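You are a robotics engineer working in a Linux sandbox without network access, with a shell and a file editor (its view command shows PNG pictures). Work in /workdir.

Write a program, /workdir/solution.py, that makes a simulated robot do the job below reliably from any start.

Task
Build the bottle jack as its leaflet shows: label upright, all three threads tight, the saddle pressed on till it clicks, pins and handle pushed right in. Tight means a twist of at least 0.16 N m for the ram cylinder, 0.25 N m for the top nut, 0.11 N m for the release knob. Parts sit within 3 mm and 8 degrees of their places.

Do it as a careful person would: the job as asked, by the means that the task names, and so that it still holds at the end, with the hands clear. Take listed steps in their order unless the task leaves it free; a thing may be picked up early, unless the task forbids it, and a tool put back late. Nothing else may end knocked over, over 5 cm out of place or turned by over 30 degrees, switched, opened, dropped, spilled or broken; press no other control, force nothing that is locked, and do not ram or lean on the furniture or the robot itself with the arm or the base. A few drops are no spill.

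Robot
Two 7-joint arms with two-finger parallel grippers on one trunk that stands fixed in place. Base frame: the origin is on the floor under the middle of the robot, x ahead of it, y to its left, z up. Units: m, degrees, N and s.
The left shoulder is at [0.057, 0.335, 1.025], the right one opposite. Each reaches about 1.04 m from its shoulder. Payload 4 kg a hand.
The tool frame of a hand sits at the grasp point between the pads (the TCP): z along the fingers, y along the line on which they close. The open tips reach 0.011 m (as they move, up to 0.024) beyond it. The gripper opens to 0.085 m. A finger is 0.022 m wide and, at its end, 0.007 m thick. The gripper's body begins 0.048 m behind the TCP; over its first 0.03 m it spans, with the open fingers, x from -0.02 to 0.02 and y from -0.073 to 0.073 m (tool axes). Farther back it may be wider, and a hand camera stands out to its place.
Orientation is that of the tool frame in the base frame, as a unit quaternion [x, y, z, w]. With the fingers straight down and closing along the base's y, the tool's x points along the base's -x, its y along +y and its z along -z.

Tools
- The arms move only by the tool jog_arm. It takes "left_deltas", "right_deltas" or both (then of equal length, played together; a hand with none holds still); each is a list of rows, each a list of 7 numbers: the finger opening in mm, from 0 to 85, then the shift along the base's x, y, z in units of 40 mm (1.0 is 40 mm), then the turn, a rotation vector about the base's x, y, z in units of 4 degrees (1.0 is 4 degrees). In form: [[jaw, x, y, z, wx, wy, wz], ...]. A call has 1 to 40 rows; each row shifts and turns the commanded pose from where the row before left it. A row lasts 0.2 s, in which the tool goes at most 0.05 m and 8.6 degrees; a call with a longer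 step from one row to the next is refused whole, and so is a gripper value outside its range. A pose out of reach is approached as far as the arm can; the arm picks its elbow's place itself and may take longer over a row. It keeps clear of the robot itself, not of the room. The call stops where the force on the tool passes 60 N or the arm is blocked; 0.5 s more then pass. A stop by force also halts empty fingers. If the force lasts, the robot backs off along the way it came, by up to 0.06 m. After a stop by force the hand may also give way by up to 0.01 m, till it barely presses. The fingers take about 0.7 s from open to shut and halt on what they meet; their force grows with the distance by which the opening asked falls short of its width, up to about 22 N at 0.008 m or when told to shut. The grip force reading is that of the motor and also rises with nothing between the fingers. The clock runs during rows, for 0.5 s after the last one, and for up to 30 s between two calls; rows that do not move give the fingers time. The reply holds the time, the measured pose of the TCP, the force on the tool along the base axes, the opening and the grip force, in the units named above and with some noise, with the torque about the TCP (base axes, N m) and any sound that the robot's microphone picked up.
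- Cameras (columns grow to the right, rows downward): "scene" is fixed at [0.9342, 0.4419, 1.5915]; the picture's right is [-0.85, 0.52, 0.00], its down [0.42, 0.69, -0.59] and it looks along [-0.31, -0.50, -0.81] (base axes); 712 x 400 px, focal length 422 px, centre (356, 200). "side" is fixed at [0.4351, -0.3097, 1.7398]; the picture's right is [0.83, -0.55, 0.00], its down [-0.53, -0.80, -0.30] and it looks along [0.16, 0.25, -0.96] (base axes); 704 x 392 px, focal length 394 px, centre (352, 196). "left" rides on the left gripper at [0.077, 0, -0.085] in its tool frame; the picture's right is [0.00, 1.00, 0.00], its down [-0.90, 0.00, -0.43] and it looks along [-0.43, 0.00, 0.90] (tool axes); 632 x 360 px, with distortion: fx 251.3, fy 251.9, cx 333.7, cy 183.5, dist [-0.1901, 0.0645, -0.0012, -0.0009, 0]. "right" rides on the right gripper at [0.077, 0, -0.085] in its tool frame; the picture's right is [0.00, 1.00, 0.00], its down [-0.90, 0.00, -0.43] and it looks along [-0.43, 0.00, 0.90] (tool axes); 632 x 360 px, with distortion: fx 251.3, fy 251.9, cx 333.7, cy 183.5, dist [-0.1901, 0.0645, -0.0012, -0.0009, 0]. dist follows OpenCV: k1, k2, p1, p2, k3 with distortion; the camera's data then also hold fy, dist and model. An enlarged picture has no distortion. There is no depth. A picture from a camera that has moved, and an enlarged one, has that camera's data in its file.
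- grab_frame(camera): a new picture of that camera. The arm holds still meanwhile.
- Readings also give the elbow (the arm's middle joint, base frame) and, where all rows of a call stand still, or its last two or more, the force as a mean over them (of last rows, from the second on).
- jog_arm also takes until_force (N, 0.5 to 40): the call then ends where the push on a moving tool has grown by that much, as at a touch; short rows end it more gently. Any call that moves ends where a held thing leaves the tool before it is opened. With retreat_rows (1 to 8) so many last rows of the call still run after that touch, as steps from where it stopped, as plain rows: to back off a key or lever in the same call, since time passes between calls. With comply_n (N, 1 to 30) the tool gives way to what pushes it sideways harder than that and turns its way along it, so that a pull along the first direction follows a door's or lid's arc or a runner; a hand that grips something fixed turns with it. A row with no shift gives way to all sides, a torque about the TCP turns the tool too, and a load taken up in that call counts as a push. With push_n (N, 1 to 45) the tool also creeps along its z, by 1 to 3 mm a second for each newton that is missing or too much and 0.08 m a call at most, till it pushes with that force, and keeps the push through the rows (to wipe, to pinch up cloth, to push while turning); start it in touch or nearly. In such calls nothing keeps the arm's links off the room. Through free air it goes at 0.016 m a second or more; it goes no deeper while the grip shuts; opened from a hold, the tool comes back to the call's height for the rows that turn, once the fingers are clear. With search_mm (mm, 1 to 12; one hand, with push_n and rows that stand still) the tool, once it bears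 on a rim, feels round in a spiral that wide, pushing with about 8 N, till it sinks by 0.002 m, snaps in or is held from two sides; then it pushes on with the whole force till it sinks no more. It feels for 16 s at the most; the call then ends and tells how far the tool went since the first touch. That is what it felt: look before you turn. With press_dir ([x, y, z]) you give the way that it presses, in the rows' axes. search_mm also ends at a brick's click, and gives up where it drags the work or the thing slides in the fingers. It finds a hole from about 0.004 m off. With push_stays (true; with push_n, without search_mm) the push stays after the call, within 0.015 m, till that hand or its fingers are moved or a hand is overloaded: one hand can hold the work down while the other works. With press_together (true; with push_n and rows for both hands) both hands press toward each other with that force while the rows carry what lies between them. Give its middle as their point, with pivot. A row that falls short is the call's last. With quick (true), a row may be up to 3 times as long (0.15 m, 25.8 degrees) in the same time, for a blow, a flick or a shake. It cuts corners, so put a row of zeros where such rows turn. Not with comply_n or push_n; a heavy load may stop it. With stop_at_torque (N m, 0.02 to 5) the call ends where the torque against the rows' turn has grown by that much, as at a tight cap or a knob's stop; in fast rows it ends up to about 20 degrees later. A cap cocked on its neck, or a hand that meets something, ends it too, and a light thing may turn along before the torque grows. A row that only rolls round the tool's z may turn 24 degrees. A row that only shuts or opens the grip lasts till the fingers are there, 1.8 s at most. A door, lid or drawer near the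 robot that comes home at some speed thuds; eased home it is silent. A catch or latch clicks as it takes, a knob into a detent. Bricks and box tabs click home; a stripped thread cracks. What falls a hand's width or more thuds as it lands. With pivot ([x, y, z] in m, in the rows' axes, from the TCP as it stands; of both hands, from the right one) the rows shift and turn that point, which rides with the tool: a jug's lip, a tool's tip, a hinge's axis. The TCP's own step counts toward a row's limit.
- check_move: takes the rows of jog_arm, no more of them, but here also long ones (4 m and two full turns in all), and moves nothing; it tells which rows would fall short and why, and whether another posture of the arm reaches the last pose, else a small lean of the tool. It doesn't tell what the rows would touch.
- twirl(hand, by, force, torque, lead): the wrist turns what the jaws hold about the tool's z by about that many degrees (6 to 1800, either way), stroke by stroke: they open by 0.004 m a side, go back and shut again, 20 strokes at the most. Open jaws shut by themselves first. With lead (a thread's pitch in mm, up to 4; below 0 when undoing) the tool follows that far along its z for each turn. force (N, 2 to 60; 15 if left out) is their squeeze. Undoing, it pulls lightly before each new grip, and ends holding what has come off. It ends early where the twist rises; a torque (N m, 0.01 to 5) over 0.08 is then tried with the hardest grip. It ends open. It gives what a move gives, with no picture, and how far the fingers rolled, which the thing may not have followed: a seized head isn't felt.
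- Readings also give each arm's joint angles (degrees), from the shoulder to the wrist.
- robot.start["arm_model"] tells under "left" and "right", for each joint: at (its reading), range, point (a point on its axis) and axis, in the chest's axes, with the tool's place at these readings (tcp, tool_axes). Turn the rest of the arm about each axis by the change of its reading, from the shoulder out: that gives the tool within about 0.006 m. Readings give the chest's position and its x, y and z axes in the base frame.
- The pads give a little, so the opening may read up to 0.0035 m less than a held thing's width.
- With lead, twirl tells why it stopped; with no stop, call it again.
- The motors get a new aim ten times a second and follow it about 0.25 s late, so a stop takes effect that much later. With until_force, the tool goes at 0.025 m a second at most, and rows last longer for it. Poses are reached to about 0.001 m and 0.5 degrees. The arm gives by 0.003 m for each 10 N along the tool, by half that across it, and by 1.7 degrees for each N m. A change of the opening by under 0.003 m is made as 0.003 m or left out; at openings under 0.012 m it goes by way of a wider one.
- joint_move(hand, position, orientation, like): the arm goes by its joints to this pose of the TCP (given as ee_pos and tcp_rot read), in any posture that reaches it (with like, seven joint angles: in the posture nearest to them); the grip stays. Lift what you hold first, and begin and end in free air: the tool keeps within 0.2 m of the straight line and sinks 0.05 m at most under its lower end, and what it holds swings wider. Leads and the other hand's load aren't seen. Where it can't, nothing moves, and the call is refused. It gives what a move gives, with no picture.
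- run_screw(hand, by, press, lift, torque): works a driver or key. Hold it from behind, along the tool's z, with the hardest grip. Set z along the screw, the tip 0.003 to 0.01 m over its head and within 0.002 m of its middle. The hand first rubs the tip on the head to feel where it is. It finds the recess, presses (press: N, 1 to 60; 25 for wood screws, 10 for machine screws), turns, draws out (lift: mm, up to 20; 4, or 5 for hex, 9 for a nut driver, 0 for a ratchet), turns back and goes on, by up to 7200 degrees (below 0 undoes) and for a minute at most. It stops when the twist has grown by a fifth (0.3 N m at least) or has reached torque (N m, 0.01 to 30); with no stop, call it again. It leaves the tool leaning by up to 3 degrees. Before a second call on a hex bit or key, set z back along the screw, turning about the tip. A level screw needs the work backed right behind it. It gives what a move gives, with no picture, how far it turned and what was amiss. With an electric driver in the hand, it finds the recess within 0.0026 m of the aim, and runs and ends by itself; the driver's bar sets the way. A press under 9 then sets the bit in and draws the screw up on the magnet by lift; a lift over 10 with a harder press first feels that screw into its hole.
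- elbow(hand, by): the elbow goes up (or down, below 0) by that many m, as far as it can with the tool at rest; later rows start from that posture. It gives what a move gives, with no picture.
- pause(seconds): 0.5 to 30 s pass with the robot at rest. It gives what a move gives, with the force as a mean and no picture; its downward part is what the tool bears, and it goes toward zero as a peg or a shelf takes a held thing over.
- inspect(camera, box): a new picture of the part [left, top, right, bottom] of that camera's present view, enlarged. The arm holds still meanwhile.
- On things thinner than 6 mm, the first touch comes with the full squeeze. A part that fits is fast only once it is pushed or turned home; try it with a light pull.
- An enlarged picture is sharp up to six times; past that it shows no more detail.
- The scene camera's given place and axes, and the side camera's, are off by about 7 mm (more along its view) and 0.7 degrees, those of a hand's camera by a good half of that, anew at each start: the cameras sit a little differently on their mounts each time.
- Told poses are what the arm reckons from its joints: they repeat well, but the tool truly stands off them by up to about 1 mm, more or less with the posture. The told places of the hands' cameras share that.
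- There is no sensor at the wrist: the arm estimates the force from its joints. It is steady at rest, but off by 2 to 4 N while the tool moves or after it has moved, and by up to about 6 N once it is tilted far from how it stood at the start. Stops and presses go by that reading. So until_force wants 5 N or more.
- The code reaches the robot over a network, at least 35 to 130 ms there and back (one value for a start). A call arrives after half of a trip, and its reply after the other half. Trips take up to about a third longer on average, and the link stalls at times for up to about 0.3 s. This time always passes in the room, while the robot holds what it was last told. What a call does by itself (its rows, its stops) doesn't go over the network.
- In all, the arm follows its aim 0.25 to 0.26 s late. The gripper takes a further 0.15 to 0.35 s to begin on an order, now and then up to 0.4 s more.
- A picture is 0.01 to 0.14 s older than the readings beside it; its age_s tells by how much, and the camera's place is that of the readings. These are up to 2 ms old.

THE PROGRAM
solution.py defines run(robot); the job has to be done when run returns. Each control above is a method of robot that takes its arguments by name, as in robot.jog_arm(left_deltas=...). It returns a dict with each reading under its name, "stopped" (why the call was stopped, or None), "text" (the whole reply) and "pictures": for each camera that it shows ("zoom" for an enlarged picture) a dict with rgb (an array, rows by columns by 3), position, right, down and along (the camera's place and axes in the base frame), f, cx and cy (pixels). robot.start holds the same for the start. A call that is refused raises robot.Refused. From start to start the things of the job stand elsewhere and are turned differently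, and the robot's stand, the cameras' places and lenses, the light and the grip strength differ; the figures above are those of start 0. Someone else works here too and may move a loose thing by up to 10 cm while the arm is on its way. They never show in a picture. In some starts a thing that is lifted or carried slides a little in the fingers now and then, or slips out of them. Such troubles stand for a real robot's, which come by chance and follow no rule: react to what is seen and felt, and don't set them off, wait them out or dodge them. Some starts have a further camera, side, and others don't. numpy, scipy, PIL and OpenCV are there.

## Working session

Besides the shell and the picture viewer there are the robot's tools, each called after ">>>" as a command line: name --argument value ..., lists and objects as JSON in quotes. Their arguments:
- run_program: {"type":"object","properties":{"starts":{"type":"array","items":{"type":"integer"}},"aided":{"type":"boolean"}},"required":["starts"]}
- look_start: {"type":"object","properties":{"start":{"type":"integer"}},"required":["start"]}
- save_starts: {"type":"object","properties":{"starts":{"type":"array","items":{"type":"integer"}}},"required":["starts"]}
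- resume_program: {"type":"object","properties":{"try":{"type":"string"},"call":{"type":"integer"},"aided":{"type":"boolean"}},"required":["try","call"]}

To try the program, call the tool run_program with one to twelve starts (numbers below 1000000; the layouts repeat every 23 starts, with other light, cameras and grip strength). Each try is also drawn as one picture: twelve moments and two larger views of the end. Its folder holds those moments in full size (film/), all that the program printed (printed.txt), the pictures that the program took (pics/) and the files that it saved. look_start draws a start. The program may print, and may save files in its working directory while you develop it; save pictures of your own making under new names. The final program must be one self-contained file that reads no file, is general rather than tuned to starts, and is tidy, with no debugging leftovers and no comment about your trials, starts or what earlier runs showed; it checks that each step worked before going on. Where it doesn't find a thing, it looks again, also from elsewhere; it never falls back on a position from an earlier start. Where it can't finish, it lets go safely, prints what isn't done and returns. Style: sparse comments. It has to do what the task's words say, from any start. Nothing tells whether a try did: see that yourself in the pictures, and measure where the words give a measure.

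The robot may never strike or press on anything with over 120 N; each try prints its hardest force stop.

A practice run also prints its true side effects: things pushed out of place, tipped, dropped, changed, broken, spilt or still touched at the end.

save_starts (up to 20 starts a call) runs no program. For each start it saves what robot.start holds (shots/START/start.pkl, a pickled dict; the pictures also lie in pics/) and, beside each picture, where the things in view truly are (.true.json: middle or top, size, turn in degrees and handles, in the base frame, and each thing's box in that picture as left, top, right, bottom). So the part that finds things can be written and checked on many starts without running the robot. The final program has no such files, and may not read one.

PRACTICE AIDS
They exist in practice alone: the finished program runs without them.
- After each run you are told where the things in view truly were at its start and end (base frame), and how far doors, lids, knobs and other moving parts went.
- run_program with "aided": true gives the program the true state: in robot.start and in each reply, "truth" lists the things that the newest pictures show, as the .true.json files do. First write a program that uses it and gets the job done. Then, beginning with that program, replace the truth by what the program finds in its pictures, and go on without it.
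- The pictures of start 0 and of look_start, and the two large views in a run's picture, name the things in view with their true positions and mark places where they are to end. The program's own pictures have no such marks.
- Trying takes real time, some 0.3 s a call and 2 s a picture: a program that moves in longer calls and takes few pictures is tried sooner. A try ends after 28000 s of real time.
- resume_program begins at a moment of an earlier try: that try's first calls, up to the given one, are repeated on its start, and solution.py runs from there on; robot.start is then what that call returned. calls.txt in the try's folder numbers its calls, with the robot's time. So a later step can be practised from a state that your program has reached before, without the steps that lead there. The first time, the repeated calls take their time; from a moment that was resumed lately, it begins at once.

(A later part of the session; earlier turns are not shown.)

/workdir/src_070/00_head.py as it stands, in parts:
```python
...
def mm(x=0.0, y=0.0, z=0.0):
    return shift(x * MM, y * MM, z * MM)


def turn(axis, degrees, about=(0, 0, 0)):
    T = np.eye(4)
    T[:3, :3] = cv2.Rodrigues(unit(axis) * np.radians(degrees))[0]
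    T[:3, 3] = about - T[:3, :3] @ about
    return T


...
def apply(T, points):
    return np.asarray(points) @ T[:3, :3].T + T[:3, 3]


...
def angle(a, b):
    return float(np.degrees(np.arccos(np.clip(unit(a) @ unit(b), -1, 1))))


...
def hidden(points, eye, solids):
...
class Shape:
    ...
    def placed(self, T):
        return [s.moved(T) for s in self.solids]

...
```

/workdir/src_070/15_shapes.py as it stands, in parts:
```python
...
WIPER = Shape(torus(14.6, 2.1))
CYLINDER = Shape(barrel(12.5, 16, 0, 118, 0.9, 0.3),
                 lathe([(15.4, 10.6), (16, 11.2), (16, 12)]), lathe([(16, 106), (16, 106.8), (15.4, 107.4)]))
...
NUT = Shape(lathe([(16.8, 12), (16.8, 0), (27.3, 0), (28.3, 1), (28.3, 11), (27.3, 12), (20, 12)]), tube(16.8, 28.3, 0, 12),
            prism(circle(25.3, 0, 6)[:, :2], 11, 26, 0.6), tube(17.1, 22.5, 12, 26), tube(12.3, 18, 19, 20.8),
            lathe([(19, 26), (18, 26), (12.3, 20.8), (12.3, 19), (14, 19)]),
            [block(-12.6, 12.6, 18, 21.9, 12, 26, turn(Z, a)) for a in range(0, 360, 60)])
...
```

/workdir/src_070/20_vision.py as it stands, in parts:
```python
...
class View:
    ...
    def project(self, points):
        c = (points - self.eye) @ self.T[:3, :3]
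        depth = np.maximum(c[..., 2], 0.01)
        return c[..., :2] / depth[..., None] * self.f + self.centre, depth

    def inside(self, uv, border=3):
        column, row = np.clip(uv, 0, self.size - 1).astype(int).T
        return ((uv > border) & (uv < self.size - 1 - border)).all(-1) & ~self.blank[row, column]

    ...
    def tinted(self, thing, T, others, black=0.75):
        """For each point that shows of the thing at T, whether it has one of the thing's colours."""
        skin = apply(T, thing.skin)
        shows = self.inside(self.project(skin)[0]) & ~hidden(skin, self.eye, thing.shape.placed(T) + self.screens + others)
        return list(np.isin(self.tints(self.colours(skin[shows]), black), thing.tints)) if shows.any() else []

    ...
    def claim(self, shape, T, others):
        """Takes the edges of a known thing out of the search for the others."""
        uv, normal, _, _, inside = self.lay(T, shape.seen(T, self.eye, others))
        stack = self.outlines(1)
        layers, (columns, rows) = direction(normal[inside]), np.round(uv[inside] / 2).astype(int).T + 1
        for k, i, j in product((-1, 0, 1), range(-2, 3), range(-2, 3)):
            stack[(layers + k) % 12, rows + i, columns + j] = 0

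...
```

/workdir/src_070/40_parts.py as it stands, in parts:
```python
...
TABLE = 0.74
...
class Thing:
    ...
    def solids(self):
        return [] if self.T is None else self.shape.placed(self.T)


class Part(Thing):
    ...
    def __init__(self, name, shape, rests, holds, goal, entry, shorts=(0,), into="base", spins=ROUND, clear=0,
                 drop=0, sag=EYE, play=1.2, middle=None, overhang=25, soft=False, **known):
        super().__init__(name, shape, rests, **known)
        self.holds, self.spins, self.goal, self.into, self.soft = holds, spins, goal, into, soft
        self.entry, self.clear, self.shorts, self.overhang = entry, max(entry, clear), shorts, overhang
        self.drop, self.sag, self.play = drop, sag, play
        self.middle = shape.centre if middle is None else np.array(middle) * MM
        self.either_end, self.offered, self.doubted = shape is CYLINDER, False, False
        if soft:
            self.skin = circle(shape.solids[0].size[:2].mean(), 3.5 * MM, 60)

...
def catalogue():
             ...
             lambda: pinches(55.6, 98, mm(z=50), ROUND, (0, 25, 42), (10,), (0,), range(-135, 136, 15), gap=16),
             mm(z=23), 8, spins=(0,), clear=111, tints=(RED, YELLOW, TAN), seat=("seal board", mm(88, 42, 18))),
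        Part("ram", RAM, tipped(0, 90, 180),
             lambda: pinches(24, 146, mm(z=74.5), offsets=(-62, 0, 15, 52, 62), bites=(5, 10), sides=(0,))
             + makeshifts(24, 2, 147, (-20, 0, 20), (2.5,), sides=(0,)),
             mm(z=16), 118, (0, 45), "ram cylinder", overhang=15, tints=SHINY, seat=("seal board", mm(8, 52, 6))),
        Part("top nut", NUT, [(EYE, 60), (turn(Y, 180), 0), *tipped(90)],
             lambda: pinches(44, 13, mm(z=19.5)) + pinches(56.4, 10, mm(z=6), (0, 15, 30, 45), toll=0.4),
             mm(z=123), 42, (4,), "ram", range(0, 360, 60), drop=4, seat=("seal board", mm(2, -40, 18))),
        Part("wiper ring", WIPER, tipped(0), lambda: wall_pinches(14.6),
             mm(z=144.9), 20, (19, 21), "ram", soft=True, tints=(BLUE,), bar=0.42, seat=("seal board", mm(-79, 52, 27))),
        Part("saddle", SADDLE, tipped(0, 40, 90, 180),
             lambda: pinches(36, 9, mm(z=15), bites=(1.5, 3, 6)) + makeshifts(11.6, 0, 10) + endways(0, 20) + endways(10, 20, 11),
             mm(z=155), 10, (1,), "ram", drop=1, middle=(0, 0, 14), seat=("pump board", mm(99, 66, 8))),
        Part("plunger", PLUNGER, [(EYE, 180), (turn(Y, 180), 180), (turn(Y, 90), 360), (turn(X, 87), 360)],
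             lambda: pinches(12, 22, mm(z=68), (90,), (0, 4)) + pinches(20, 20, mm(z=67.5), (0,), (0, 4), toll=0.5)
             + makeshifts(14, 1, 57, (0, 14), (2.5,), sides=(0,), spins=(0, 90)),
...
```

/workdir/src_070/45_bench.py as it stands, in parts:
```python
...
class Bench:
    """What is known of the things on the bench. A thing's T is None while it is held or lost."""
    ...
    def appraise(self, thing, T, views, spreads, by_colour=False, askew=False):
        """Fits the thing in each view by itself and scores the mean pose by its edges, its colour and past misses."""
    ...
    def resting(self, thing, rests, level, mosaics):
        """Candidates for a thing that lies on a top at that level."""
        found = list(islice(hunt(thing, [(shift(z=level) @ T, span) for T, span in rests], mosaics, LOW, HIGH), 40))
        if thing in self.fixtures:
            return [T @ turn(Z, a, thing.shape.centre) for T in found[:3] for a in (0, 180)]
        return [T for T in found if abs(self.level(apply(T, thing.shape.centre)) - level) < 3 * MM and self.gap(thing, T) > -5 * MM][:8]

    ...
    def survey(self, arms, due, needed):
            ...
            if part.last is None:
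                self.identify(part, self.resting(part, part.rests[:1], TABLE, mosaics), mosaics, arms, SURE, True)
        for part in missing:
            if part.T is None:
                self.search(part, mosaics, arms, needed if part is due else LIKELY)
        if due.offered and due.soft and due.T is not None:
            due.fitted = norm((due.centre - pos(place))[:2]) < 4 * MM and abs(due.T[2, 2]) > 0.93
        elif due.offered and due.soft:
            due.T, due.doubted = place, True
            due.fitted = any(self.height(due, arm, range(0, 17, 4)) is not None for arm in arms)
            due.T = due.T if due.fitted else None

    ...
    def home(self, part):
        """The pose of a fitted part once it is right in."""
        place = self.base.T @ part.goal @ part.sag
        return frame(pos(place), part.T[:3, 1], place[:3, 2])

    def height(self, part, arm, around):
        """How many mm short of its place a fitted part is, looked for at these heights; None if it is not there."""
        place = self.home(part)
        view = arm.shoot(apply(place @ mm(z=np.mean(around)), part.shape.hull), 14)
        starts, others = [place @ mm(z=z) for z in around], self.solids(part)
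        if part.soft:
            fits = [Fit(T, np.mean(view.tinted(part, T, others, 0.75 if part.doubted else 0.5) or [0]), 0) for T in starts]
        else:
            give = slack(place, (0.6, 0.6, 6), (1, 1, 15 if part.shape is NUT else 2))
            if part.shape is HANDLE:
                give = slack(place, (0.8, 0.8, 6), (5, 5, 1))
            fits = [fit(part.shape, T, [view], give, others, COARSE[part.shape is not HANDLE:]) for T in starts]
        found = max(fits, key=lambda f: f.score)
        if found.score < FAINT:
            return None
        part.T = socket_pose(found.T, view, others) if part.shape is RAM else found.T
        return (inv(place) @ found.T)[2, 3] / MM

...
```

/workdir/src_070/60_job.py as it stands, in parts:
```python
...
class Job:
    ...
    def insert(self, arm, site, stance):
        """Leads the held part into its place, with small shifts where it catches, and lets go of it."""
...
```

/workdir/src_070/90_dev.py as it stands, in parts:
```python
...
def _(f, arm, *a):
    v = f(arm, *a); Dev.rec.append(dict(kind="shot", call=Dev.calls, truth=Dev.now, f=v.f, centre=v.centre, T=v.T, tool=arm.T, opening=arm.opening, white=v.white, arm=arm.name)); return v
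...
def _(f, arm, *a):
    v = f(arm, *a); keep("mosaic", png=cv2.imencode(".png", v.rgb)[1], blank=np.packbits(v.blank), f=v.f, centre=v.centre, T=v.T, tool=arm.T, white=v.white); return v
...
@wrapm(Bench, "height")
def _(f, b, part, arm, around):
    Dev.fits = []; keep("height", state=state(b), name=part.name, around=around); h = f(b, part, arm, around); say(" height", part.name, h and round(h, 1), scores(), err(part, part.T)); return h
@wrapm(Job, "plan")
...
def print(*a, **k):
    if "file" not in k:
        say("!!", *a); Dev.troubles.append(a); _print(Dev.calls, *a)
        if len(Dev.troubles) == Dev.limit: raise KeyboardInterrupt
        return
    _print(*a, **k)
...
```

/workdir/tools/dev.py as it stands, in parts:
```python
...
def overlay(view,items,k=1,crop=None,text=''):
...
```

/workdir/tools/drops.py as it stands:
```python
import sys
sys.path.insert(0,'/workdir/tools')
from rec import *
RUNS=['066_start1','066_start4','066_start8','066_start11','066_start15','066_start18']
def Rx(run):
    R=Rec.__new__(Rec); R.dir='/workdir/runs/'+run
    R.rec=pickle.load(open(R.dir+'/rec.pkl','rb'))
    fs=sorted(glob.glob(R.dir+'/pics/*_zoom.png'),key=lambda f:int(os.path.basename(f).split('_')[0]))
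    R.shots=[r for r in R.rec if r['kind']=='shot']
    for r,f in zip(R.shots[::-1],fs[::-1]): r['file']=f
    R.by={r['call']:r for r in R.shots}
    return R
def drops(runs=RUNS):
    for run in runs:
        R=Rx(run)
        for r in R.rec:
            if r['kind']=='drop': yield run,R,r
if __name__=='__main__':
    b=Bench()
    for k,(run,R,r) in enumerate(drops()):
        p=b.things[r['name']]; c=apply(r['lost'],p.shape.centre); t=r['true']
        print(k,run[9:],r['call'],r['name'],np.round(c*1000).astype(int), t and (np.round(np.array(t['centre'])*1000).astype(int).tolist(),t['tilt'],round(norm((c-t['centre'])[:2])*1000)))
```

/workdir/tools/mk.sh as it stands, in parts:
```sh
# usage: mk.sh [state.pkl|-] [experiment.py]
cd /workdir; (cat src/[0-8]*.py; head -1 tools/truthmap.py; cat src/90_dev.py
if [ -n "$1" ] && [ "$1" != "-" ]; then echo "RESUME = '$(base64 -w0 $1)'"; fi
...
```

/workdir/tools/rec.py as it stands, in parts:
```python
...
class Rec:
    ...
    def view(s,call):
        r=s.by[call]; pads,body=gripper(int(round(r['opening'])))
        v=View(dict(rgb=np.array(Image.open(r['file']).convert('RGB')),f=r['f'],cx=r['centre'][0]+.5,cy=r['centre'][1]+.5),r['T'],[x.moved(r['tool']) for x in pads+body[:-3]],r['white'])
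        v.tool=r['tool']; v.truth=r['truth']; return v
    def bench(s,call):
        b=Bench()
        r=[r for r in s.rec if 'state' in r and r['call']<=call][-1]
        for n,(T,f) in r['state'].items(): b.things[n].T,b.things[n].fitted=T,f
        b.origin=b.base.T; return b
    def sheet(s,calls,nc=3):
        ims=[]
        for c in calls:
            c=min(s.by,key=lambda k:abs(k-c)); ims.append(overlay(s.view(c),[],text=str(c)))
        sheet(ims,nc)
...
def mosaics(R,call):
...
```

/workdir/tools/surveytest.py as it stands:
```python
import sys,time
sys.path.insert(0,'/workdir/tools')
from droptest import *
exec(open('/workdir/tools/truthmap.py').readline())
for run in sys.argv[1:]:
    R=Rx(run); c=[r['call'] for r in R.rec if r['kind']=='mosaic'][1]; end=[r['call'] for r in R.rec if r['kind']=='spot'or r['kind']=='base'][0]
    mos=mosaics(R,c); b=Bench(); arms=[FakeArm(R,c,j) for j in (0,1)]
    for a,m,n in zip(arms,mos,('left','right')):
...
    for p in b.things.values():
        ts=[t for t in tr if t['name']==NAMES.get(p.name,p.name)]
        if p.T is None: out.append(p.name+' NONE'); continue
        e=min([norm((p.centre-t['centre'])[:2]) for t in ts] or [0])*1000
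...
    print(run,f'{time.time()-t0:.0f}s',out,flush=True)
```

View /tmp/m.png

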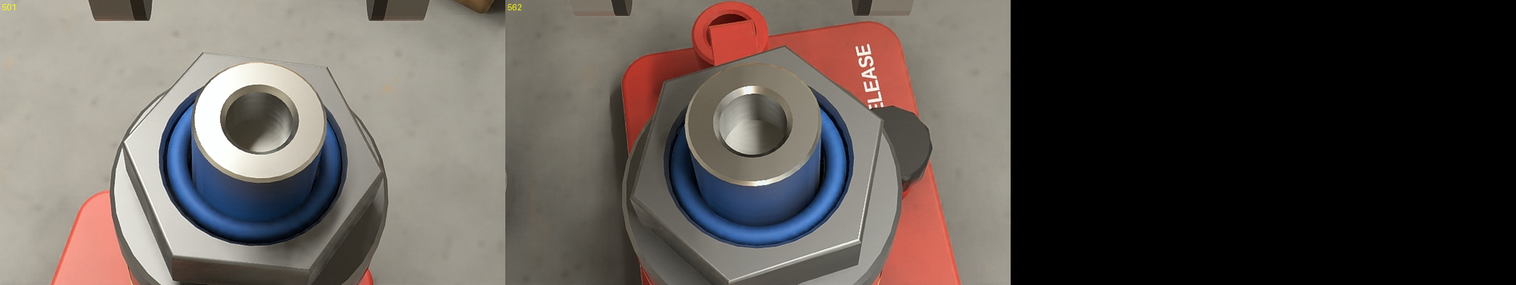

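```bash
cd /workdir; export OMP_NUM_THREADS=1 OPENBLAS_NUM_THREADS=1; python3 - <<'E'
import sys; sys.path.insert(0,'tools'); from ed import *
sub('20_vision.py','''        skin = apply(T, thing.skin)
        shows = self.inside(self.project(skin)[0]) & ~hidden(skin, self.eye, thing.shape.placed(T) + self.screens + others)''',
'''        skin, own = apply(T, thing.skin), [] if thing.soft else thing.shape.placed(T)
        shows = self.inside(self.project(skin)[0]) & ~hidden(skin, self.eye, own + self.screens + others)''')
E
cat > /tmp/a.py <<'E'
import sys; sys.path.insert(0,'/workdir/tools')
from drops import *
for run in sorted(glob.glob('runs/070_start*')+glob.glob('runs/069_start*')+glob.glob('runs/067_start4*')+glob.glob('runs/063_start8')):
    R=Rx(os.path.basename(run)); out=[]
    for r in R.rec:
        if r['kind']!='height' or 'ring' not in r['name']: continue
        c=r['call']+1; v=R.view(c); b=Bench()
        for n,(T,f) in r['state'].items(): b.things[n].T,b.things[n].fitted=T,f
        p=b.things[r['name']]
        if p.T is None: continue
        place=b.home(p); others=b.solids(p)
        s=[v.tinted(p,place@mm(z=z),others,0.5) for z in range(0,17,4)]
        t=[t for t in v.truth if t['name']==('wiper ring' if p.shape is WIPER else 'tank o-ring')]
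        out.append(f"{p.name[0]} {np.round([np.mean(x or [0]) for x in s],2)} n{len(s[0])} "+(f"z{t[0]['centre'][2]} t{t[0]['tilt']}" if t else '-'))
    print(run[-7:],' | '.join(out)[:260])
E
python3 /tmp/a.py; sed -n '/^def hidden/,/^$/p' src/00_head.py
```

```text
_start8 O [0.65 0.67 0.78 0.57 0.4 ] n60 z0.77 t2
start40 O [1.   0.68 0.52 0.4  0.38] n60 z0.764 t7
start42 O [0.78 0.85 0.57 0.28 0.37] n60 z0.765 t9 | O [0.88 0.97 0.53 0.33 0.38] n60 z0.764 t7
start44 O [0.55 0.6  0.27 0.32 0.32] n60 z0.761 t0 | w [0.95 0.9  0.8  0.57 0.35] n40 z0.887 t0
start45 O [0.52 0.9  0.68 0.4  0.42] n60 z0.767 t8 | w [0.95 0.95 0.95 0.67 0.48] n41 z0.887 t0
start46 O [0.57 0.85 0.9  0.45 0.42] n60 z0.767 t5 | w [0.93 0.95 0.85 0.57 0.5 ] n41 z0.887 t0
start47 O [1.   0.37 0.23 0.23 0.25] n60 z0.761 t0 | w [0.95 0.95 0.87 0.57 0.48] n41 z0.887 t0
start48 O [1.   0.77 0.53 0.52 0.4 ] n60 z0.765 t10 | w [0.93 0.93 0.85 0.58 0.5 ] n41 z0.887 t0
start49 O [1.   0.47 0.25 0.27 0.32] n60 z0.761 t0 | O [1.   0.48 0.25 0.3  0.33] n60 z0.761 t0 | w [0.93 0.93 0.85 0.57 0.5 ] n41 z0.887 t0
start50 O [0.9  0.63 0.53 0.38 0.25] n60 z0.765 t8 | w [0.95 0.93 0.83 0.55 0.43] n40 z0.887 t0
start51 O [0.85 0.4  0.23 0.3  0.3 ] n60 z0.761 t0 | w [0.95 0.95 0.89 0.55 0.47] n41 z0.887 t0
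start52 O [0.82 0.82 0.58 0.48 0.45] n60 z0.765 t8 | w [0.95 0.93 0.85 0.57 0.5 ] n40 z0.887 t0
start53 O [0.93 0.45 0.27 0.35 0.35] n60 z0.761 t0 | w [0.95 0.95 0.85 0.58 0.52] n41 z0.887 t0
start54 O [1.   0.6  0.3  0.33 0.33] n60 z0.761 t0 | w [0.98 0.93 0.85 0.57 0.48] n40 z0.887 t0
start55 O [0.92 0.73 0.27 0.32 0.38] n60 z0.764 t7 | w [0.98 0.93 0.85 0.58 0.48] n40 z0.887 t0
start56 O [0.65 0.77 0.25 0.32 0.37] n60 z0.764 t6
start57 O [0.95 0.82 0.38 0.22 0.33] n60 z0.764 t6 | w [0.95 0.93 0.79 0.53 0.47] n40 z0.887 t0
start58 O [0.78 0.68 0.37 0.48 0.43] n60 z0.765 t7 | w [0.98 0.93 0.89 0.62 0.52] n40 z0.887 t0
start59 O [1.   0.48 0.28 0.17 0.32] n60 z0.761 t0 | w [0.95 0.93 0.83 0.55 0.5 ] n40 z0.887 t0
start60 O [0.88 0.72 0.55 0.45 0.45] n60 z0.765 t9 | w [0.98 0.93 0.83 0.57 0.48] n40 z0.887 t0
start61 O [0.92 0.65 0.4  0.38 0.38] n60 z0.764 t7 | w [0.95 0.93 0.83 0.53 0.38] n41 z0.887 t0
start62 O [0.85 0.78 0.35 0.33 0.42] n60 z0.764 t5 | w [0.95 0.93 0.85 0.58 0.5 ] n41 z0.887 t0
start63 O [0.9  0.5  0.28 0.28 0.35] n60 z0.764 t7 | w [0.95 0.95 0.79 0.52 0.45] n41 z0.887 t0
start64 O [1.   0.48 0.25 0.17 0.27] n60 z0.761 t0 | w [0.93 0.9  0.77 0.52 0.47] n41 z0.887 t0
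start65 O [1.   0.95 0.6  0.35 0.38] n60 z0.765 t8 | w [0.95 0.91 0.83 0.53 0.48] n41 z0.887 t0
start66 O [0.82 0.87 0.33 0.33 0.38] n60 z0.764 t7 | w [0.95 0.93 0.83 0.53 0.47] n40 z0.887 t0 | w [0.95 0.93 0.79 0.52 0.47] n40 z0.887 t0
start67 O [0.68 0.57 0.48 0.3  0.35] n60 z0.763 t5 | w [0.93 0.93 0.81 0.57 0.52] n41 z0.887 t0
start68 O [0.87 0.62 0.27 0.3  0.33] n60 z0.761 t0 | w [0.95 0.93 0.87 0.58 0.5 ] n40 z0.887 t0
start79 O [0.62 0.58 0.62 0.34 0.37] n56 z0.764 t8 | w [0.95 0.95 0.85 0.55 0.47] n40 z0.887 t0
def hidden(points, eye, solids):
    out = np.zeros(len(points), bool)
    if not len(points):
        return out
    middle = points.mean(0)
    reach = np.sqrt(((points - middle) ** 2).sum(1).max())
    ray = eye - middle
    for s in solids:
        c = s.T[:3, 3] - middle
        if norm(c - ray * np.clip(c @ ray / (ray @ ray), 0, 1)) < reach + s.radius:
            out |= s.hides(points, eye)
    return out
```

```bash
cd /workdir; export OMP_NUM_THREADS=1 OPENBLAS_NUM_THREADS=1; cat > /tmp/a.py <<'E'
import sys; sys.path.insert(0,'/workdir/tools')
from drops import *
for run in sorted(glob.glob('runs/070_start*')+glob.glob('runs/069_start*')):
    R=Rx(os.path.basename(run)); out=[]
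    first=[r for r in R.rec if r['kind'] in('spot','base')][0]; b=Bench()
    for n,(T,f) in first['state'].items(): b.things[n].T,b.things[n].fitted=T,f
    p=b.things['O-ring']; place=b.base.T@p.goal; white=R.by[max(k for k in R.by if k<=first['call']+1)]['white']
    for arm in ('left','right'):
        best=None
        for c,r in R.by.items():
            if r['arm']!=arm or not 14<c<first['call']: continue
            v=R.view(c); v.white=[m['white'] for m in R.rec if m['kind']=='mosaic'][arm=='right']
            s=[v.tinted(p,place@mm(z=z),b.solids(p),0.75) for z in range(0,17,4)]
            if len(s[2])>45 and (best is None or v.f>best[0]): best=(v.f,max(np.mean(x or [0]) for x in s))
        out.append(best and round(best[1],2))
    r=[r for r in R.rec if r['kind']=='height' and r['name']=='top nut']
    if r:
        r=r[-1]; v=R.view(r['call']+1); b=Bench()
        for n,(T,f) in r['state'].items(): b.things[n].T,b.things[n].fitted=T,f
        p=b.things['wiper ring']; out.append(round(max(np.mean(v.tinted(p,b.base.T@p.goal@mm(z=z),b.solids(p),0.75) or [0]) for z in range(0,17,4)),2))
    print(run[-7:],[None if x is None else float(x) for x in out],end=' ')
E
(python3 /tmp/a.py > /tmp/o1.txt 2>&1 & timeout 550 python3 tools/surveytest.py 070_start58 070_start60 070_start62 070_start64 070_start66 070_start68 069_start47 069_start49 > /tmp/o2.txt 2>&1; wait); cat /tmp/o1.txt; echo; cat /tmp/o2.txt | cut -c1-250
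```

```text
start46 [0.52, 0.58, 0.0] start47 [0.6, 0.78, 0.0] start48 [0.7, 0.54, 0.0] start49 [0.63, 0.51, 0.0] start50 [0.65, 0.63, 0.0] start51 [0.5, 0.74, 0.0] start52 [0.55, 0.81, 0.0] start53 [0.52, 0.76, 0.0] start54 [0.7, 0.78, 0.0] start55 [0.53, 0.77, 0.0] start56 [0.51, 0.55] start57 [0.64, 0.76, 0.0] start58 [0.53, 0.71, 0.0] start59 [0.78, 0.77, 0.0] start60 [0.6, 0.7, 0.0] start61 [0.67, 0.78, 0.0] start62 [0.52, 0.58, 0.0] start63 [0.78, 0.79, 0.0] start64 [0.61, 0.73, 0.0] start65 [0.62, 0.42, 0.0] start66 [0.7, 0.57, 0.0] start67 [0.73, 0.85, 0.0] start68 [0.52, 0.57, 0.0] start79 [0.5, 0.48, 0.0] 
070_start58 30s ['top nut NONE']
070_start60 30s []
070_start62 40s ['seal board 441 [0.675 0.158 0.755]']
070_start64 75s ['seal board 396 [0.656 0.092 0.755]', 'release knob 4 [ 0.793 -0.335  0.754]', 'handle 4 [ 0.603 -0.368  0.778]']
070_start66 34s ['pump board 535 [ 0.664 -0.304  0.759]']
070_start68 19s []
069_start47 27s ['pump board 489 [ 0.602 -0.347  0.759]']
069_start49 58s []
```

```bash
cd /workdir; export OMP_NUM_THREADS=1 OPENBLAS_NUM_THREADS=1; grep -h "identify top nut\|survey\|spot top" runs/070_start58/log.txt | cut -c1-200; echo; grep -h "survey .*missing \['" runs/070_start*/log.txt runs/069_start*/log.txt; grep -h "identify top nut" runs/070_start*/log.txt | grep -v "nut 0 " | cut -c1-170
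cat > /tmp/a.py <<'E'
import sys; sys.path.insert(0,'/workdir/tools')
from drops import *
ims=[]
for run in sorted(glob.glob('runs/070_start*'))[:12]:
    R=Rx(os.path.basename(run)); out=[]
    h=[r for r in R.rec if r['kind']=='height' and r['name']=='O-ring'][0]
    k=[r for r in R.rec if r['kind']=='height' and r['name']=='release knob'][-1]
    e=[r for r in R.rec if r['kind']=='base' and r['call']<k['call']][-1]
    for r in (e,h):
        v=R.view(r['call']+1); b=Bench()
        for n,(T,f) in r['state'].items(): b.things[n].T,b.things[n].fitted=T,f
        p=b.things['O-ring']; place=b.base.T@p.goal
        out.append([round(float(max(np.mean(v.tinted(p,place@mm(z=z),b.solids(p),bl) or [0]) for z in range(0,17,4))),2) for bl in (.75,.5,.35)])
        if len(ims)<6: ims.append(overlay(v,[],text=run[-2:]))
    print(run[-7:],out)
sheet(ims,2,scale=.8)
E
python3 /tmp/a.py
```

```text
  42    18  identify top nut 0  rough [0.05] zoom [] 
  60    18  identify top nut 0  rough [0.5, 0.47, 0.18, 0.18] zoom [0.52, 0.53] 
  64    18  identify top nut 0  rough [0.2, 0.19, 0.19, 0.19] zoom [] 
  64    18  identify top nut 0 askew rough [] zoom [] 
  64    18 survey 210s missing ['top nut']
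 466   975  identify top nut 0  rough [0.07] zoom [] 
 468   975  identify top nut 0.61  rough [0.69, 0.58, 0.3, 0.24] zoom [0.61] [810.   -9.2 753. ] yaw 8 t0 e[-0.  -1.2  0. ] y68 t0
 468   975 survey 15s missing []
 484  1023  spot top nut s0.68/0.68x1 moved [0.2 0.4 0.2] e[ 0.2 -0.7  0.2] y68 t0

  64    18 survey 210s missing ['top nut']
 635  1210 survey 35s missing ['top nut']
 678  1256 survey 40s missing ['top nut']
 716  1282 survey 40s missing ['top nut']
 750  1310 survey 38s missing ['top nut']
 468   975  identify top nut 0.61  rough [0.69, 0.58, 0.3, 0.24] zoom [0.61] [810.   -9.2 753. ] yaw 8 t0 e[-0.  -1.2  0. ] y68 t0
  48    37  identify top nut 0.43  rough [0.47] zoom [0.43] [572.7 104.7 771. ] yaw -19 t0 e[ 0.7 -0.3  0. ] y-96 t0
  61    19  identify top nut 0.65  rough [0.64, 0.63, 0.25, 0.2] zoom [0.65] [ 468.8 -122.4  753. ] yaw 52 t0 e[-1.2  0.6  0. ] y-128 t0
  66    38  identify top nut 0.68  rough [0.68, 0.65, 0.26, 0.21] zoom [0.68] [ 726.  -147.9  753. ] yaw 41 t0 e[1.  0.1 0. ] y-79 t0
  68    19  identify top nut 0.66  rough [0.73, 0.6, 0.58, 0.3] zoom [0.66] [672.3 117.7 771. ] yaw 25 t0 e[-1.7 -1.3 -0. ] y-95 t0
  64    17  identify top nut 0.58  rough [0.62, 0.3, 0.21, 0.2] zoom [0.58] [547.6 333.7 753. ] yaw 35 t0 e[-0.4 -0.3  0. ] y-85 t0
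  72    17  identify top nut 0.62  rough [0.73, 0.54, 0.35, 0.25] zoom [0.62] [658.9  52.3 771. ] yaw 34 t0 e[ 1.9 -1.7  0. ] y-86 t0
  67    37  identify top nut 0.65  rough [0.67, 0.44, 0.4, 0.28] zoom [0.65] [506.6 387.1 753. ] yaw 21 t0 e[ 0.6 -0.9  0. ] y-39 t0
  59    19  identify top nut 0.69  rough [0.72, 0.6, 0.24, 0.19] zoom [0.69] [462.5  49.9 753. ] yaw 22 t0 e[-0.5 -0.1 -0. ] y-38 t0
  59    20  identify top nut 0.65  rough [0.67, 0.52, 0.23, 0.22] zoom [0.65] [408.5   7.8 753. ] yaw 23 t0 e[-0.5 -0.2 -0. ] y-37 t0
  58    19  identify top nut 0.68  rough [0.66, 0.46, 0.43, 0.26] zoom [0.68] [ 489.1 -100.2  753. ] yaw 25 t0 e[-0.9 -0.2  0. ] y-95 t0
  58    18  identify top nut 0.63  rough [0.63, 0.38, 0.25, 0.2] zoom [0.63] [477.7  51.  753. ] yaw 15 t0 e[-0.3 -0.  -0. ] y-165 t0
start58 [[0.37, 0.1, 0.07], [0.82, 0.78, 0.43]]
start59 [[0.4, 0.15, 0.1], [1.0, 1.0, 0.83]]
start60 [[0.4, 0.13, 0.07], [0.98, 0.9, 0.57]]
start61 [[0.32, 0.08, 0.05], [1.0, 0.92, 0.65]]
start62 [[0.32, 0.12, 0.08], [1.0, 0.87, 0.58]]
start63 [[0.38, 0.17, 0.12], [1.0, 0.9, 0.43]]
start64 [[0.33, 0.1, 0.07], [1.0, 1.0, 0.82]]
start65 [[0.98, 0.53, 0.27], [1.0, 1.0, 0.83]]
start66 [[0.37, 0.08, 0.05], [0.98, 0.87, 0.57]]
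start67 [[0.27, 0.18, 0.13], [0.9, 0.68, 0.27]]
start68 [[0.17, 0.1, 0.07], [0.87, 0.87, 0.8]]
start79 [[0.33, 0.13, 0.1], [0.95, 0.62, 0.33]]
```

View /tmp/m.png

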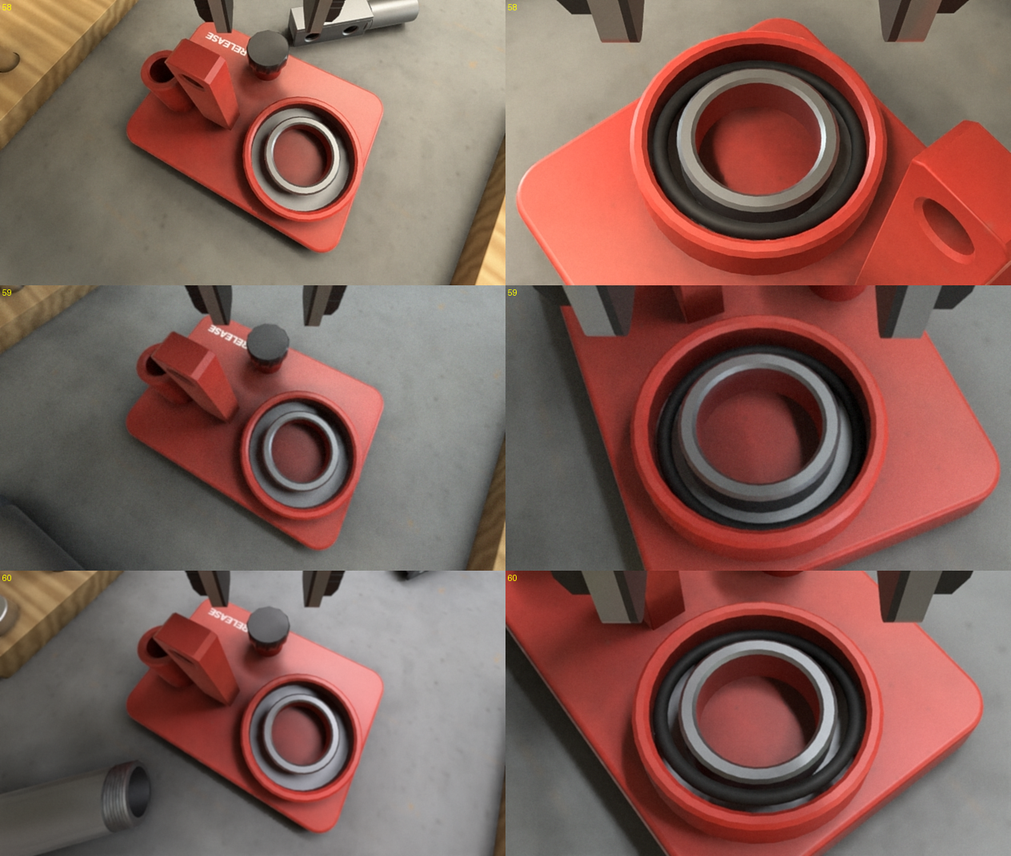

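```bash
cd /workdir; python3 - <<'E'
import sys; sys.path.insert(0,'tools'); from ed import *
sub('45_bench.py','''            due.T, due.doubted = place, True
            due.fitted = any(self.height(due, arm, range(0, 17, 4)) is not None for arm in arms)''',
'''            due.T = place
            due.fitted = any(self.height(due, arm, range(0, 17, 4), 0.75) is not None for arm in arms)''',
'def height(self, part, arm, around):','def height(self, part, arm, around, black=0.6):',
'others, 0.75 if part.doubted else 0.5)','others, black)')
sub('40_parts.py','self.either_end, self.offered, self.doubted = shape is CYLINDER, False, False','self.either_end, self.offered = shape is CYLINDER, False')
sub('90_dev.py','def _(f, b, part, arm, around):','def _(f, b, part, arm, around, *a):','h = f(b, part, arm, around);','h = f(b, part, arm, around, *a);')
E
grep -n "doubted" src/*.py tools/*.py | cut -c1-120; sed -n 1,45p runs/070_start58/log.txt | cut -c1-190; sh tools/lg.sh 070_start58 64 130 160 "squeeze\|trace\|  base" | head -20; grep -h "identify top nut" runs/070_start59/log.txt | head -3
```

```text
src/90_dev.py:103:             things={n: {k: v for k, v in vars(t).items() if k in ("T", "fitted", "misses", "either_en
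   7     5 calibrate left True [-1.   0.3  0.5] [-0.05  0.66  0.25]
  14    10 calibrate right True [ 3.3  0.1 -5.6] [-0.13 -0.25  0.14]
  14    10 INSTALL release knob
  36    18  identify seal board 0.63  rough [0.63, 0.62, 0.55, 0.55] zoom [] [686.4 165.9 755. ] yaw -3 t0 
  36    18  identify pump board 0.56  rough [0.56, 0.56, 0.44, 0.43] zoom [] [ 698.7 -290.8  759. ] yaw 6 t0 
  36    18  identify base 0.72  rough [0.72, 0.31, 0.26, 0.25] zoom [] [688.7 -41.2 788. ] yaw -0 t0 
  36    18  identify release knob 0  rough [0.11] zoom [] 
  38    18  identify O-ring 0.85  rough [0.79] zoom [0.85] [592.  125.1 769. ] yaw -3 t0 e[ 0.  -0.9  0. ] y-93 t0
  40    18  identify ram cylinder 0.61  rough [0.68] zoom [0.61] [775.9 113.9 805. ] yaw -3 t0 e[-0.1 -0.1 -0. ] y-93 t0
  40    18  identify oil tank 0  rough [0.04] zoom [] 
  42    18  identify ram 0.68  rough [0.73] zoom [0.68] [697.  217.5 820.5] yaw -2 t0 e[-0.  -0.5  0.5] y-93 t0
  42    18  identify top nut 0  rough [0.05] zoom [] 
  44    18  identify wiper ring 0.85  rough [0.83] zoom [0.85] [608.4 219.4 769.1] yaw -3 t0 e[-0.6 -0.6  0.1] y-93 t0
  44    18  identify saddle 0  rough [0.08] zoom [] 
  46    18  identify plunger 0.54  rough [0.55] zoom [0.54] [ 728.9 -222.2  786. ] yaw 5 t0 e[-0.1 -1.2  0. ] y-84 t0
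  46    18  identify lever 0  rough [0.16] zoom [] 
  48    18  identify post pin 0.62  rough [0.62] zoom [0.62] [ 608.5 -238.7  774.8] yaw -171 t90 e[-0.5 -1.7 -0.2] y-84 t0
  50    18  identify plunger pin 0.6  rough [0.61] zoom [0.6] [ 614.3 -296.8  774.8] yaw -173 t90 e[-0.7 -1.8 -0.2] y-84 t0
  52    18  identify handle 0.74  rough [0.79] zoom [0.74] [ 704.4 -356.6  777.7] yaw 21 t90 e[-0.6 -2.6 -0.3] y6 t4
  54    18   label -159 True False
  54    18  identify oil tank 0.77  rough [0.81, 0.34, 0.15, 0.15] zoom [0.77] [739.1 336.7 790. ] yaw -159 t0 e[ 0.1 -1.3 -0. ] y142 t0
  56    18  identify lever 0.69  rough [0.53, 0.32, 0.3, 0.25] zoom [0.69] [558.2 -44.  752.7] yaw -134 t0 e[-0.8 -1.  -0.3] y136 t0
  60    18  identify top nut 0  rough [0.5, 0.47, 0.18, 0.18] zoom [0.52, 0.53] 
  62    18  identify saddle 0.79  rough [0.77, 0.25, 0.25, 0.25] zoom [0.79] [ 851.8 -149.3  750. ] yaw 0 t0 e[-0.2 -1.3  0. ] y-2 t0
  64    18  identify release knob 0.67  rough [0.69, 0.22, 0.21, 0.18] zoom [0.67] [ 580.4 -118.5  753.5] yaw 0 t0 e[-0.6 -1.5  0.5] y13 t0
  64    18  identify top nut 0  rough [0.2, 0.19, 0.19, 0.19] zoom [] 
  64    18  identify top nut 0 askew rough [] zoom [] 
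  64    18 survey 210s missing ['top nut']
  76    93   base s0.71/0.71x1 moved [0.1 1.  0. ] yaw -0.1 e[-0.4 -0.2 -0.1] y-90 t0
  86   108   base s0.69/0.69x1 moved [-0.3  2.5  0. ] yaw 6.3 e[-0.5  0.2 -0. ] y-84 t0
  86   108 PLAN release knob to goal right tilt 0/0 w25 cost 1.0 0s
  95   127  spot release knob s0.63/0.64x10 moved [1.1 1.1 0.2] e[ 0.4 -0.3  0.7] y13 t0
  97   131   squeeze [(0.0, 25.6, 35.2)] F [ 1.  -0.1  2.4] off [0.  0.2 0.2]
 107   146   load release knob True s0.73/0.73x1 slid [-0.1 -0.  -0. ] [ 0.   0.2 -0. ] e[ 0.6 -0.3  0.3] y154 t1
 108   146   base s0.68/0.68x1 moved [ 0.6 -0.3 -0. ] yaw 6.7 e[ 0.2 -0.1 -0. ] y-84 t0
 109   146   place s0.66/0.66x1 [-0.2 -0.1  0. ] [0. 0. 0.]
 110   151   let go at [0.3 0.1 3.9] F [0.9 1.1 2.4]
 112   155  finish
 115   157   base s0.71/0.71x1 moved [ 0.3 -0.1  0.1] yaw 6.8 e[ 0.6 -0.2 -0. ] y-83 t0
 116   157   base s0.7/0.7x1 moved [-0. -0. -0.] yaw 6.8 e[ 0.5 -0.2  0. ] y-83 t0
 117   157  height release knob 4.3 s0.66/0.68x3 e[1.1 0.1 1.1] y153 t0
 119   168   twirl ['rolled: 75.0'] [ 0.6323 -0.0729  0.7988] [0.18, 0.22, 0.08]
 122   180   twirl ['rolled: 75.0'] [ 0.6324 -0.073   0.799 ] [0.19, -0.07, 0.16]
 125   192   twirl ['rolled: 75.0'] [ 0.6326 -0.0729  0.799 ] [-0.04, -0.18, -0.09]
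 128   205   twirl ['rolled: 75.0'] [ 0.6325 -0.0731  0.7985] [0.13, -0.14, 0.05]
 64 18 survey 210s missing ['top nut']
 86 108 PLAN release knob to goal right tilt 0/0 w25 cost 1.0 0s
 95 127 spot release knob s0.63/0.64x10 moved [1.1 1.1 0.2] e[ 0.4 -0.3 0.7] y13 t0
 107 146 load release knob True s0.73/0.73x1 slid [-0.1 -0. -0. ] [ 0. 0.2 -0. ] e[ 0.6 -0.3 0.3] y154 t1
 109 146 place s0.66/0.66x1 [-0.2 -0.1 0. ] [0. 0. 0.]
 110 151 let go at [0.3 0.1 3.9] F [0.9 1.1 2.4]
 112 155 finish
 117 157 height release knob 4.3 s0.66/0.68x3 e[1.1 0.1 1.1] y153 t0
  48    37  identify top nut 0.43  rough [0.47] zoom [0.43] [572.7 104.7 771. ] yaw -19 t0 e[ 0.7 -0.3  0. ] y-96 t0
```

```bash
cd /workdir; export OMP_NUM_THREADS=1 OPENBLAS_NUM_THREADS=1; python3 - <<'E'
import sys; sys.path.insert(0,'tools'); from ed import *
sub('40_parts.py','seat=("seal board", mm(2, -40, 18))','seat=("seal board", mm(2, -40, 18) @ turn(Z, 30))')
E
cat tools/surveytest.py tools/droptest.py; cat > /tmp/a.py <<'E'
import sys; sys.path.insert(0,'/workdir/tools')
from drops import *
R=Rx('070_start58'); mos=mosaics(R,36); b=R.bench(77); p=b.things['top nut']
for t in b.things.values():
    if t.T is not None: b.claim(t,mos)
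for rests in (p.rests[:1],p.rests[1:2],p.rests[2:],p.rests):
    c=b.resting(p,rests,TABLE,mos)
    print([(np.round(apply(T,NUT.centre)*1000).astype(int).tolist()[:2],round(angle(T[:3,2],Z)),round(b.appraise(p,T,mos,(3,1.6,.9),True).score,2)) for T in c])
E
python3 /tmp/a.py
```

```text
import sys,time
sys.path.insert(0,'/workdir/tools')
from droptest import *
exec(open('/workdir/tools/truthmap.py').readline())
for run in sys.argv[1:]:
    R=Rx(run); c=[r['call'] for r in R.rec if r['kind']=='mosaic'][1]; end=[r['call'] for r in R.rec if r['kind']=='spot'or r['kind']=='base'][0]
    mos=mosaics(R,c); b=Bench(); arms=[FakeArm(R,c,j) for j in (0,1)]
    for a,m,n in zip(arms,mos,('left','right')):
        a.calls=[k for k in R.by if c-18<=k<min(end,c+60) and R.by[k]['arm']==n]; a.overlook=lambda *_,m=m:m; a.white=m.white
    t0=time.time(); b.survey(arms,b.parts[0],LIKELY); tr=[t for k in R.by if c-18<=k<=c for t in R.by[k]['truth']]; out=[]
    for p in b.things.values():
        ts=[t for t in tr if t['name']==NAMES.get(p.name,p.name)]
        if p.T is None: out.append(p.name+' NONE'); continue
        e=min([norm((p.centre-t['centre'])[:2]) for t in ts] or [0])*1000
        if e>3.5: out.append(f'{p.name} {e:.0f} {p.centre.round(3)}')
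    print(run,f'{time.time()-t0:.0f}s',out,flush=True)
import sys,time
sys.path.insert(0,'/workdir/tools')
from drops import *
class FakeArm:
    def __init__(s,R,call,k):
        name=('left','right')[k]; s.R=R
        s.calls=[c for c in range(call-18,call+3) if c in R.by and R.by[c]['arm']==name]
        s.views={}
    def shoot(s,pts,border=8):
        best=None
        for c in s.calls:
            if c not in s.views: s.views[c]=s.R.view(c)
            v=s.views[c]; v.white=s.white; ins=v.inside(v.project(pts)[0]).mean(); key=(round(ins,1),v.f)
            if best is None or key>best[0]: best=(key,v)
        return best[1]
def setup(k,D):
    run,R,r=D[k]
    b=R.bench(r['call']); p=b.things[r['name']]; mos=mosaics(R,r['call'])
    for j in range(k):
        if D[j][0]==run and 'pin' in D[j][2]['name'] and os.path.exists(f'/tmp/dt/{j}.pkl'): b.things[D[j][2]['name']].T=pickle.load(open(f'/tmp/dt/{j}.pkl','rb'))[0]
    for t in b.things.values():
        if t.T is not None and t is not p: b.claim(t,mos)
    p.last=apply(r['lost'],p.shape.centre); arms=[FakeArm(R,r['call'],j) for j in (0,1)]
    for a,m in zip(arms,mos): a.white=m.white
    return b,p,mos,arms
if __name__=='__main__':
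    D=list(drops()); os.makedirs('/tmp/dt',exist_ok=True)
    for k in map(int,sys.argv[1:]):
        run,R,r=D[k]
        if not r['true']: continue
        b,p,mos,arms=setup(k,D); c=np.array(r['true']['centre']); t0=time.time(); sc=[]
        idf=b.identify
        def identify(thing,*a,**kw):
            s=idf(thing,*a,**kw); sc.append(f"{s:.2f}"+(f"@{norm(p.centre-c)*1000:.0f}" if s else '')); return s
        b.identify=identify
        board,seat=b.things[p.seat[0]].T,p.seat[1]
        if not b.identify(p,[board@seat],mos,arms,LIKELY): b.search(p,mos,arms,LIKELY)
        print(k,p.name,f'{time.time()-t0:.0f}s',*sc,'NONE' if p.T is None else f"e{np.round((p.centre-c)*1000,1)} t{angle(p.T[:3,2],Z):.0f} gap {b.gap(p,p.T)*1000:.1f}",'true',r['true']['tilt'],flush=True)
        pickle.dump((p.T,p.askew),open(f'/tmp/dt/{k}.pkl','wb'))
[([658, 421], 0, np.float64(0.18)), ([658, 418], 0, np.float64(0.18)), ([811, -9], 0, np.float64(0.53)), ([806, -9], 0, np.float64(0.48)), ([569, 447], 0, np.float64(0.11)), ([746, 418], 0, np.float64(0.15)), ([552, 440], 0, np.float64(0.11)), ([746, 421], 0, np.float64(0.17))]
[([655, 416], 180, np.float64(0.19)), ([809, -14], 180, np.float64(0.35)), ([794, -4], 180, np.float64(0.33)), ([809, 1], 180, np.float64(0.33)), ([655, 430], 180, np.float64(0.15)), ([550, 440], 180, np.float64(0.11)), ([566, 440], 180, np.float64(0.11)), ([794, -21], 180, np.float64(0.17))]
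[([434, -45], 90, np.float64(0.2)), ([434, -88], 90, np.float64(0.19)), ([434, 205], 90, np.float64(0.17)), ([434, 126], 90, np.float64(0.17)), ([434, 390], 90, np.float64(0.19)), ([434, -74], 90, np.float64(0.18)), ([434, -88], 90, np.float64(0.18)), ([658, 416], 90, np.float64(0.17))]
[([658, 421], 0, np.float64(0.18)), ([434, -45], 90, np.float64(0.2)), ([434, -88], 90, np.float64(0.19)), ([434, 205], 90, np.float64(0.17)), ([434, 126], 90, np.float64(0.17)), ([434, 390], 90, np.float64(0.19)), ([658, 418], 0, np.float64(0.18)), ([655, 416], 180, np.float64(0.19))]
```

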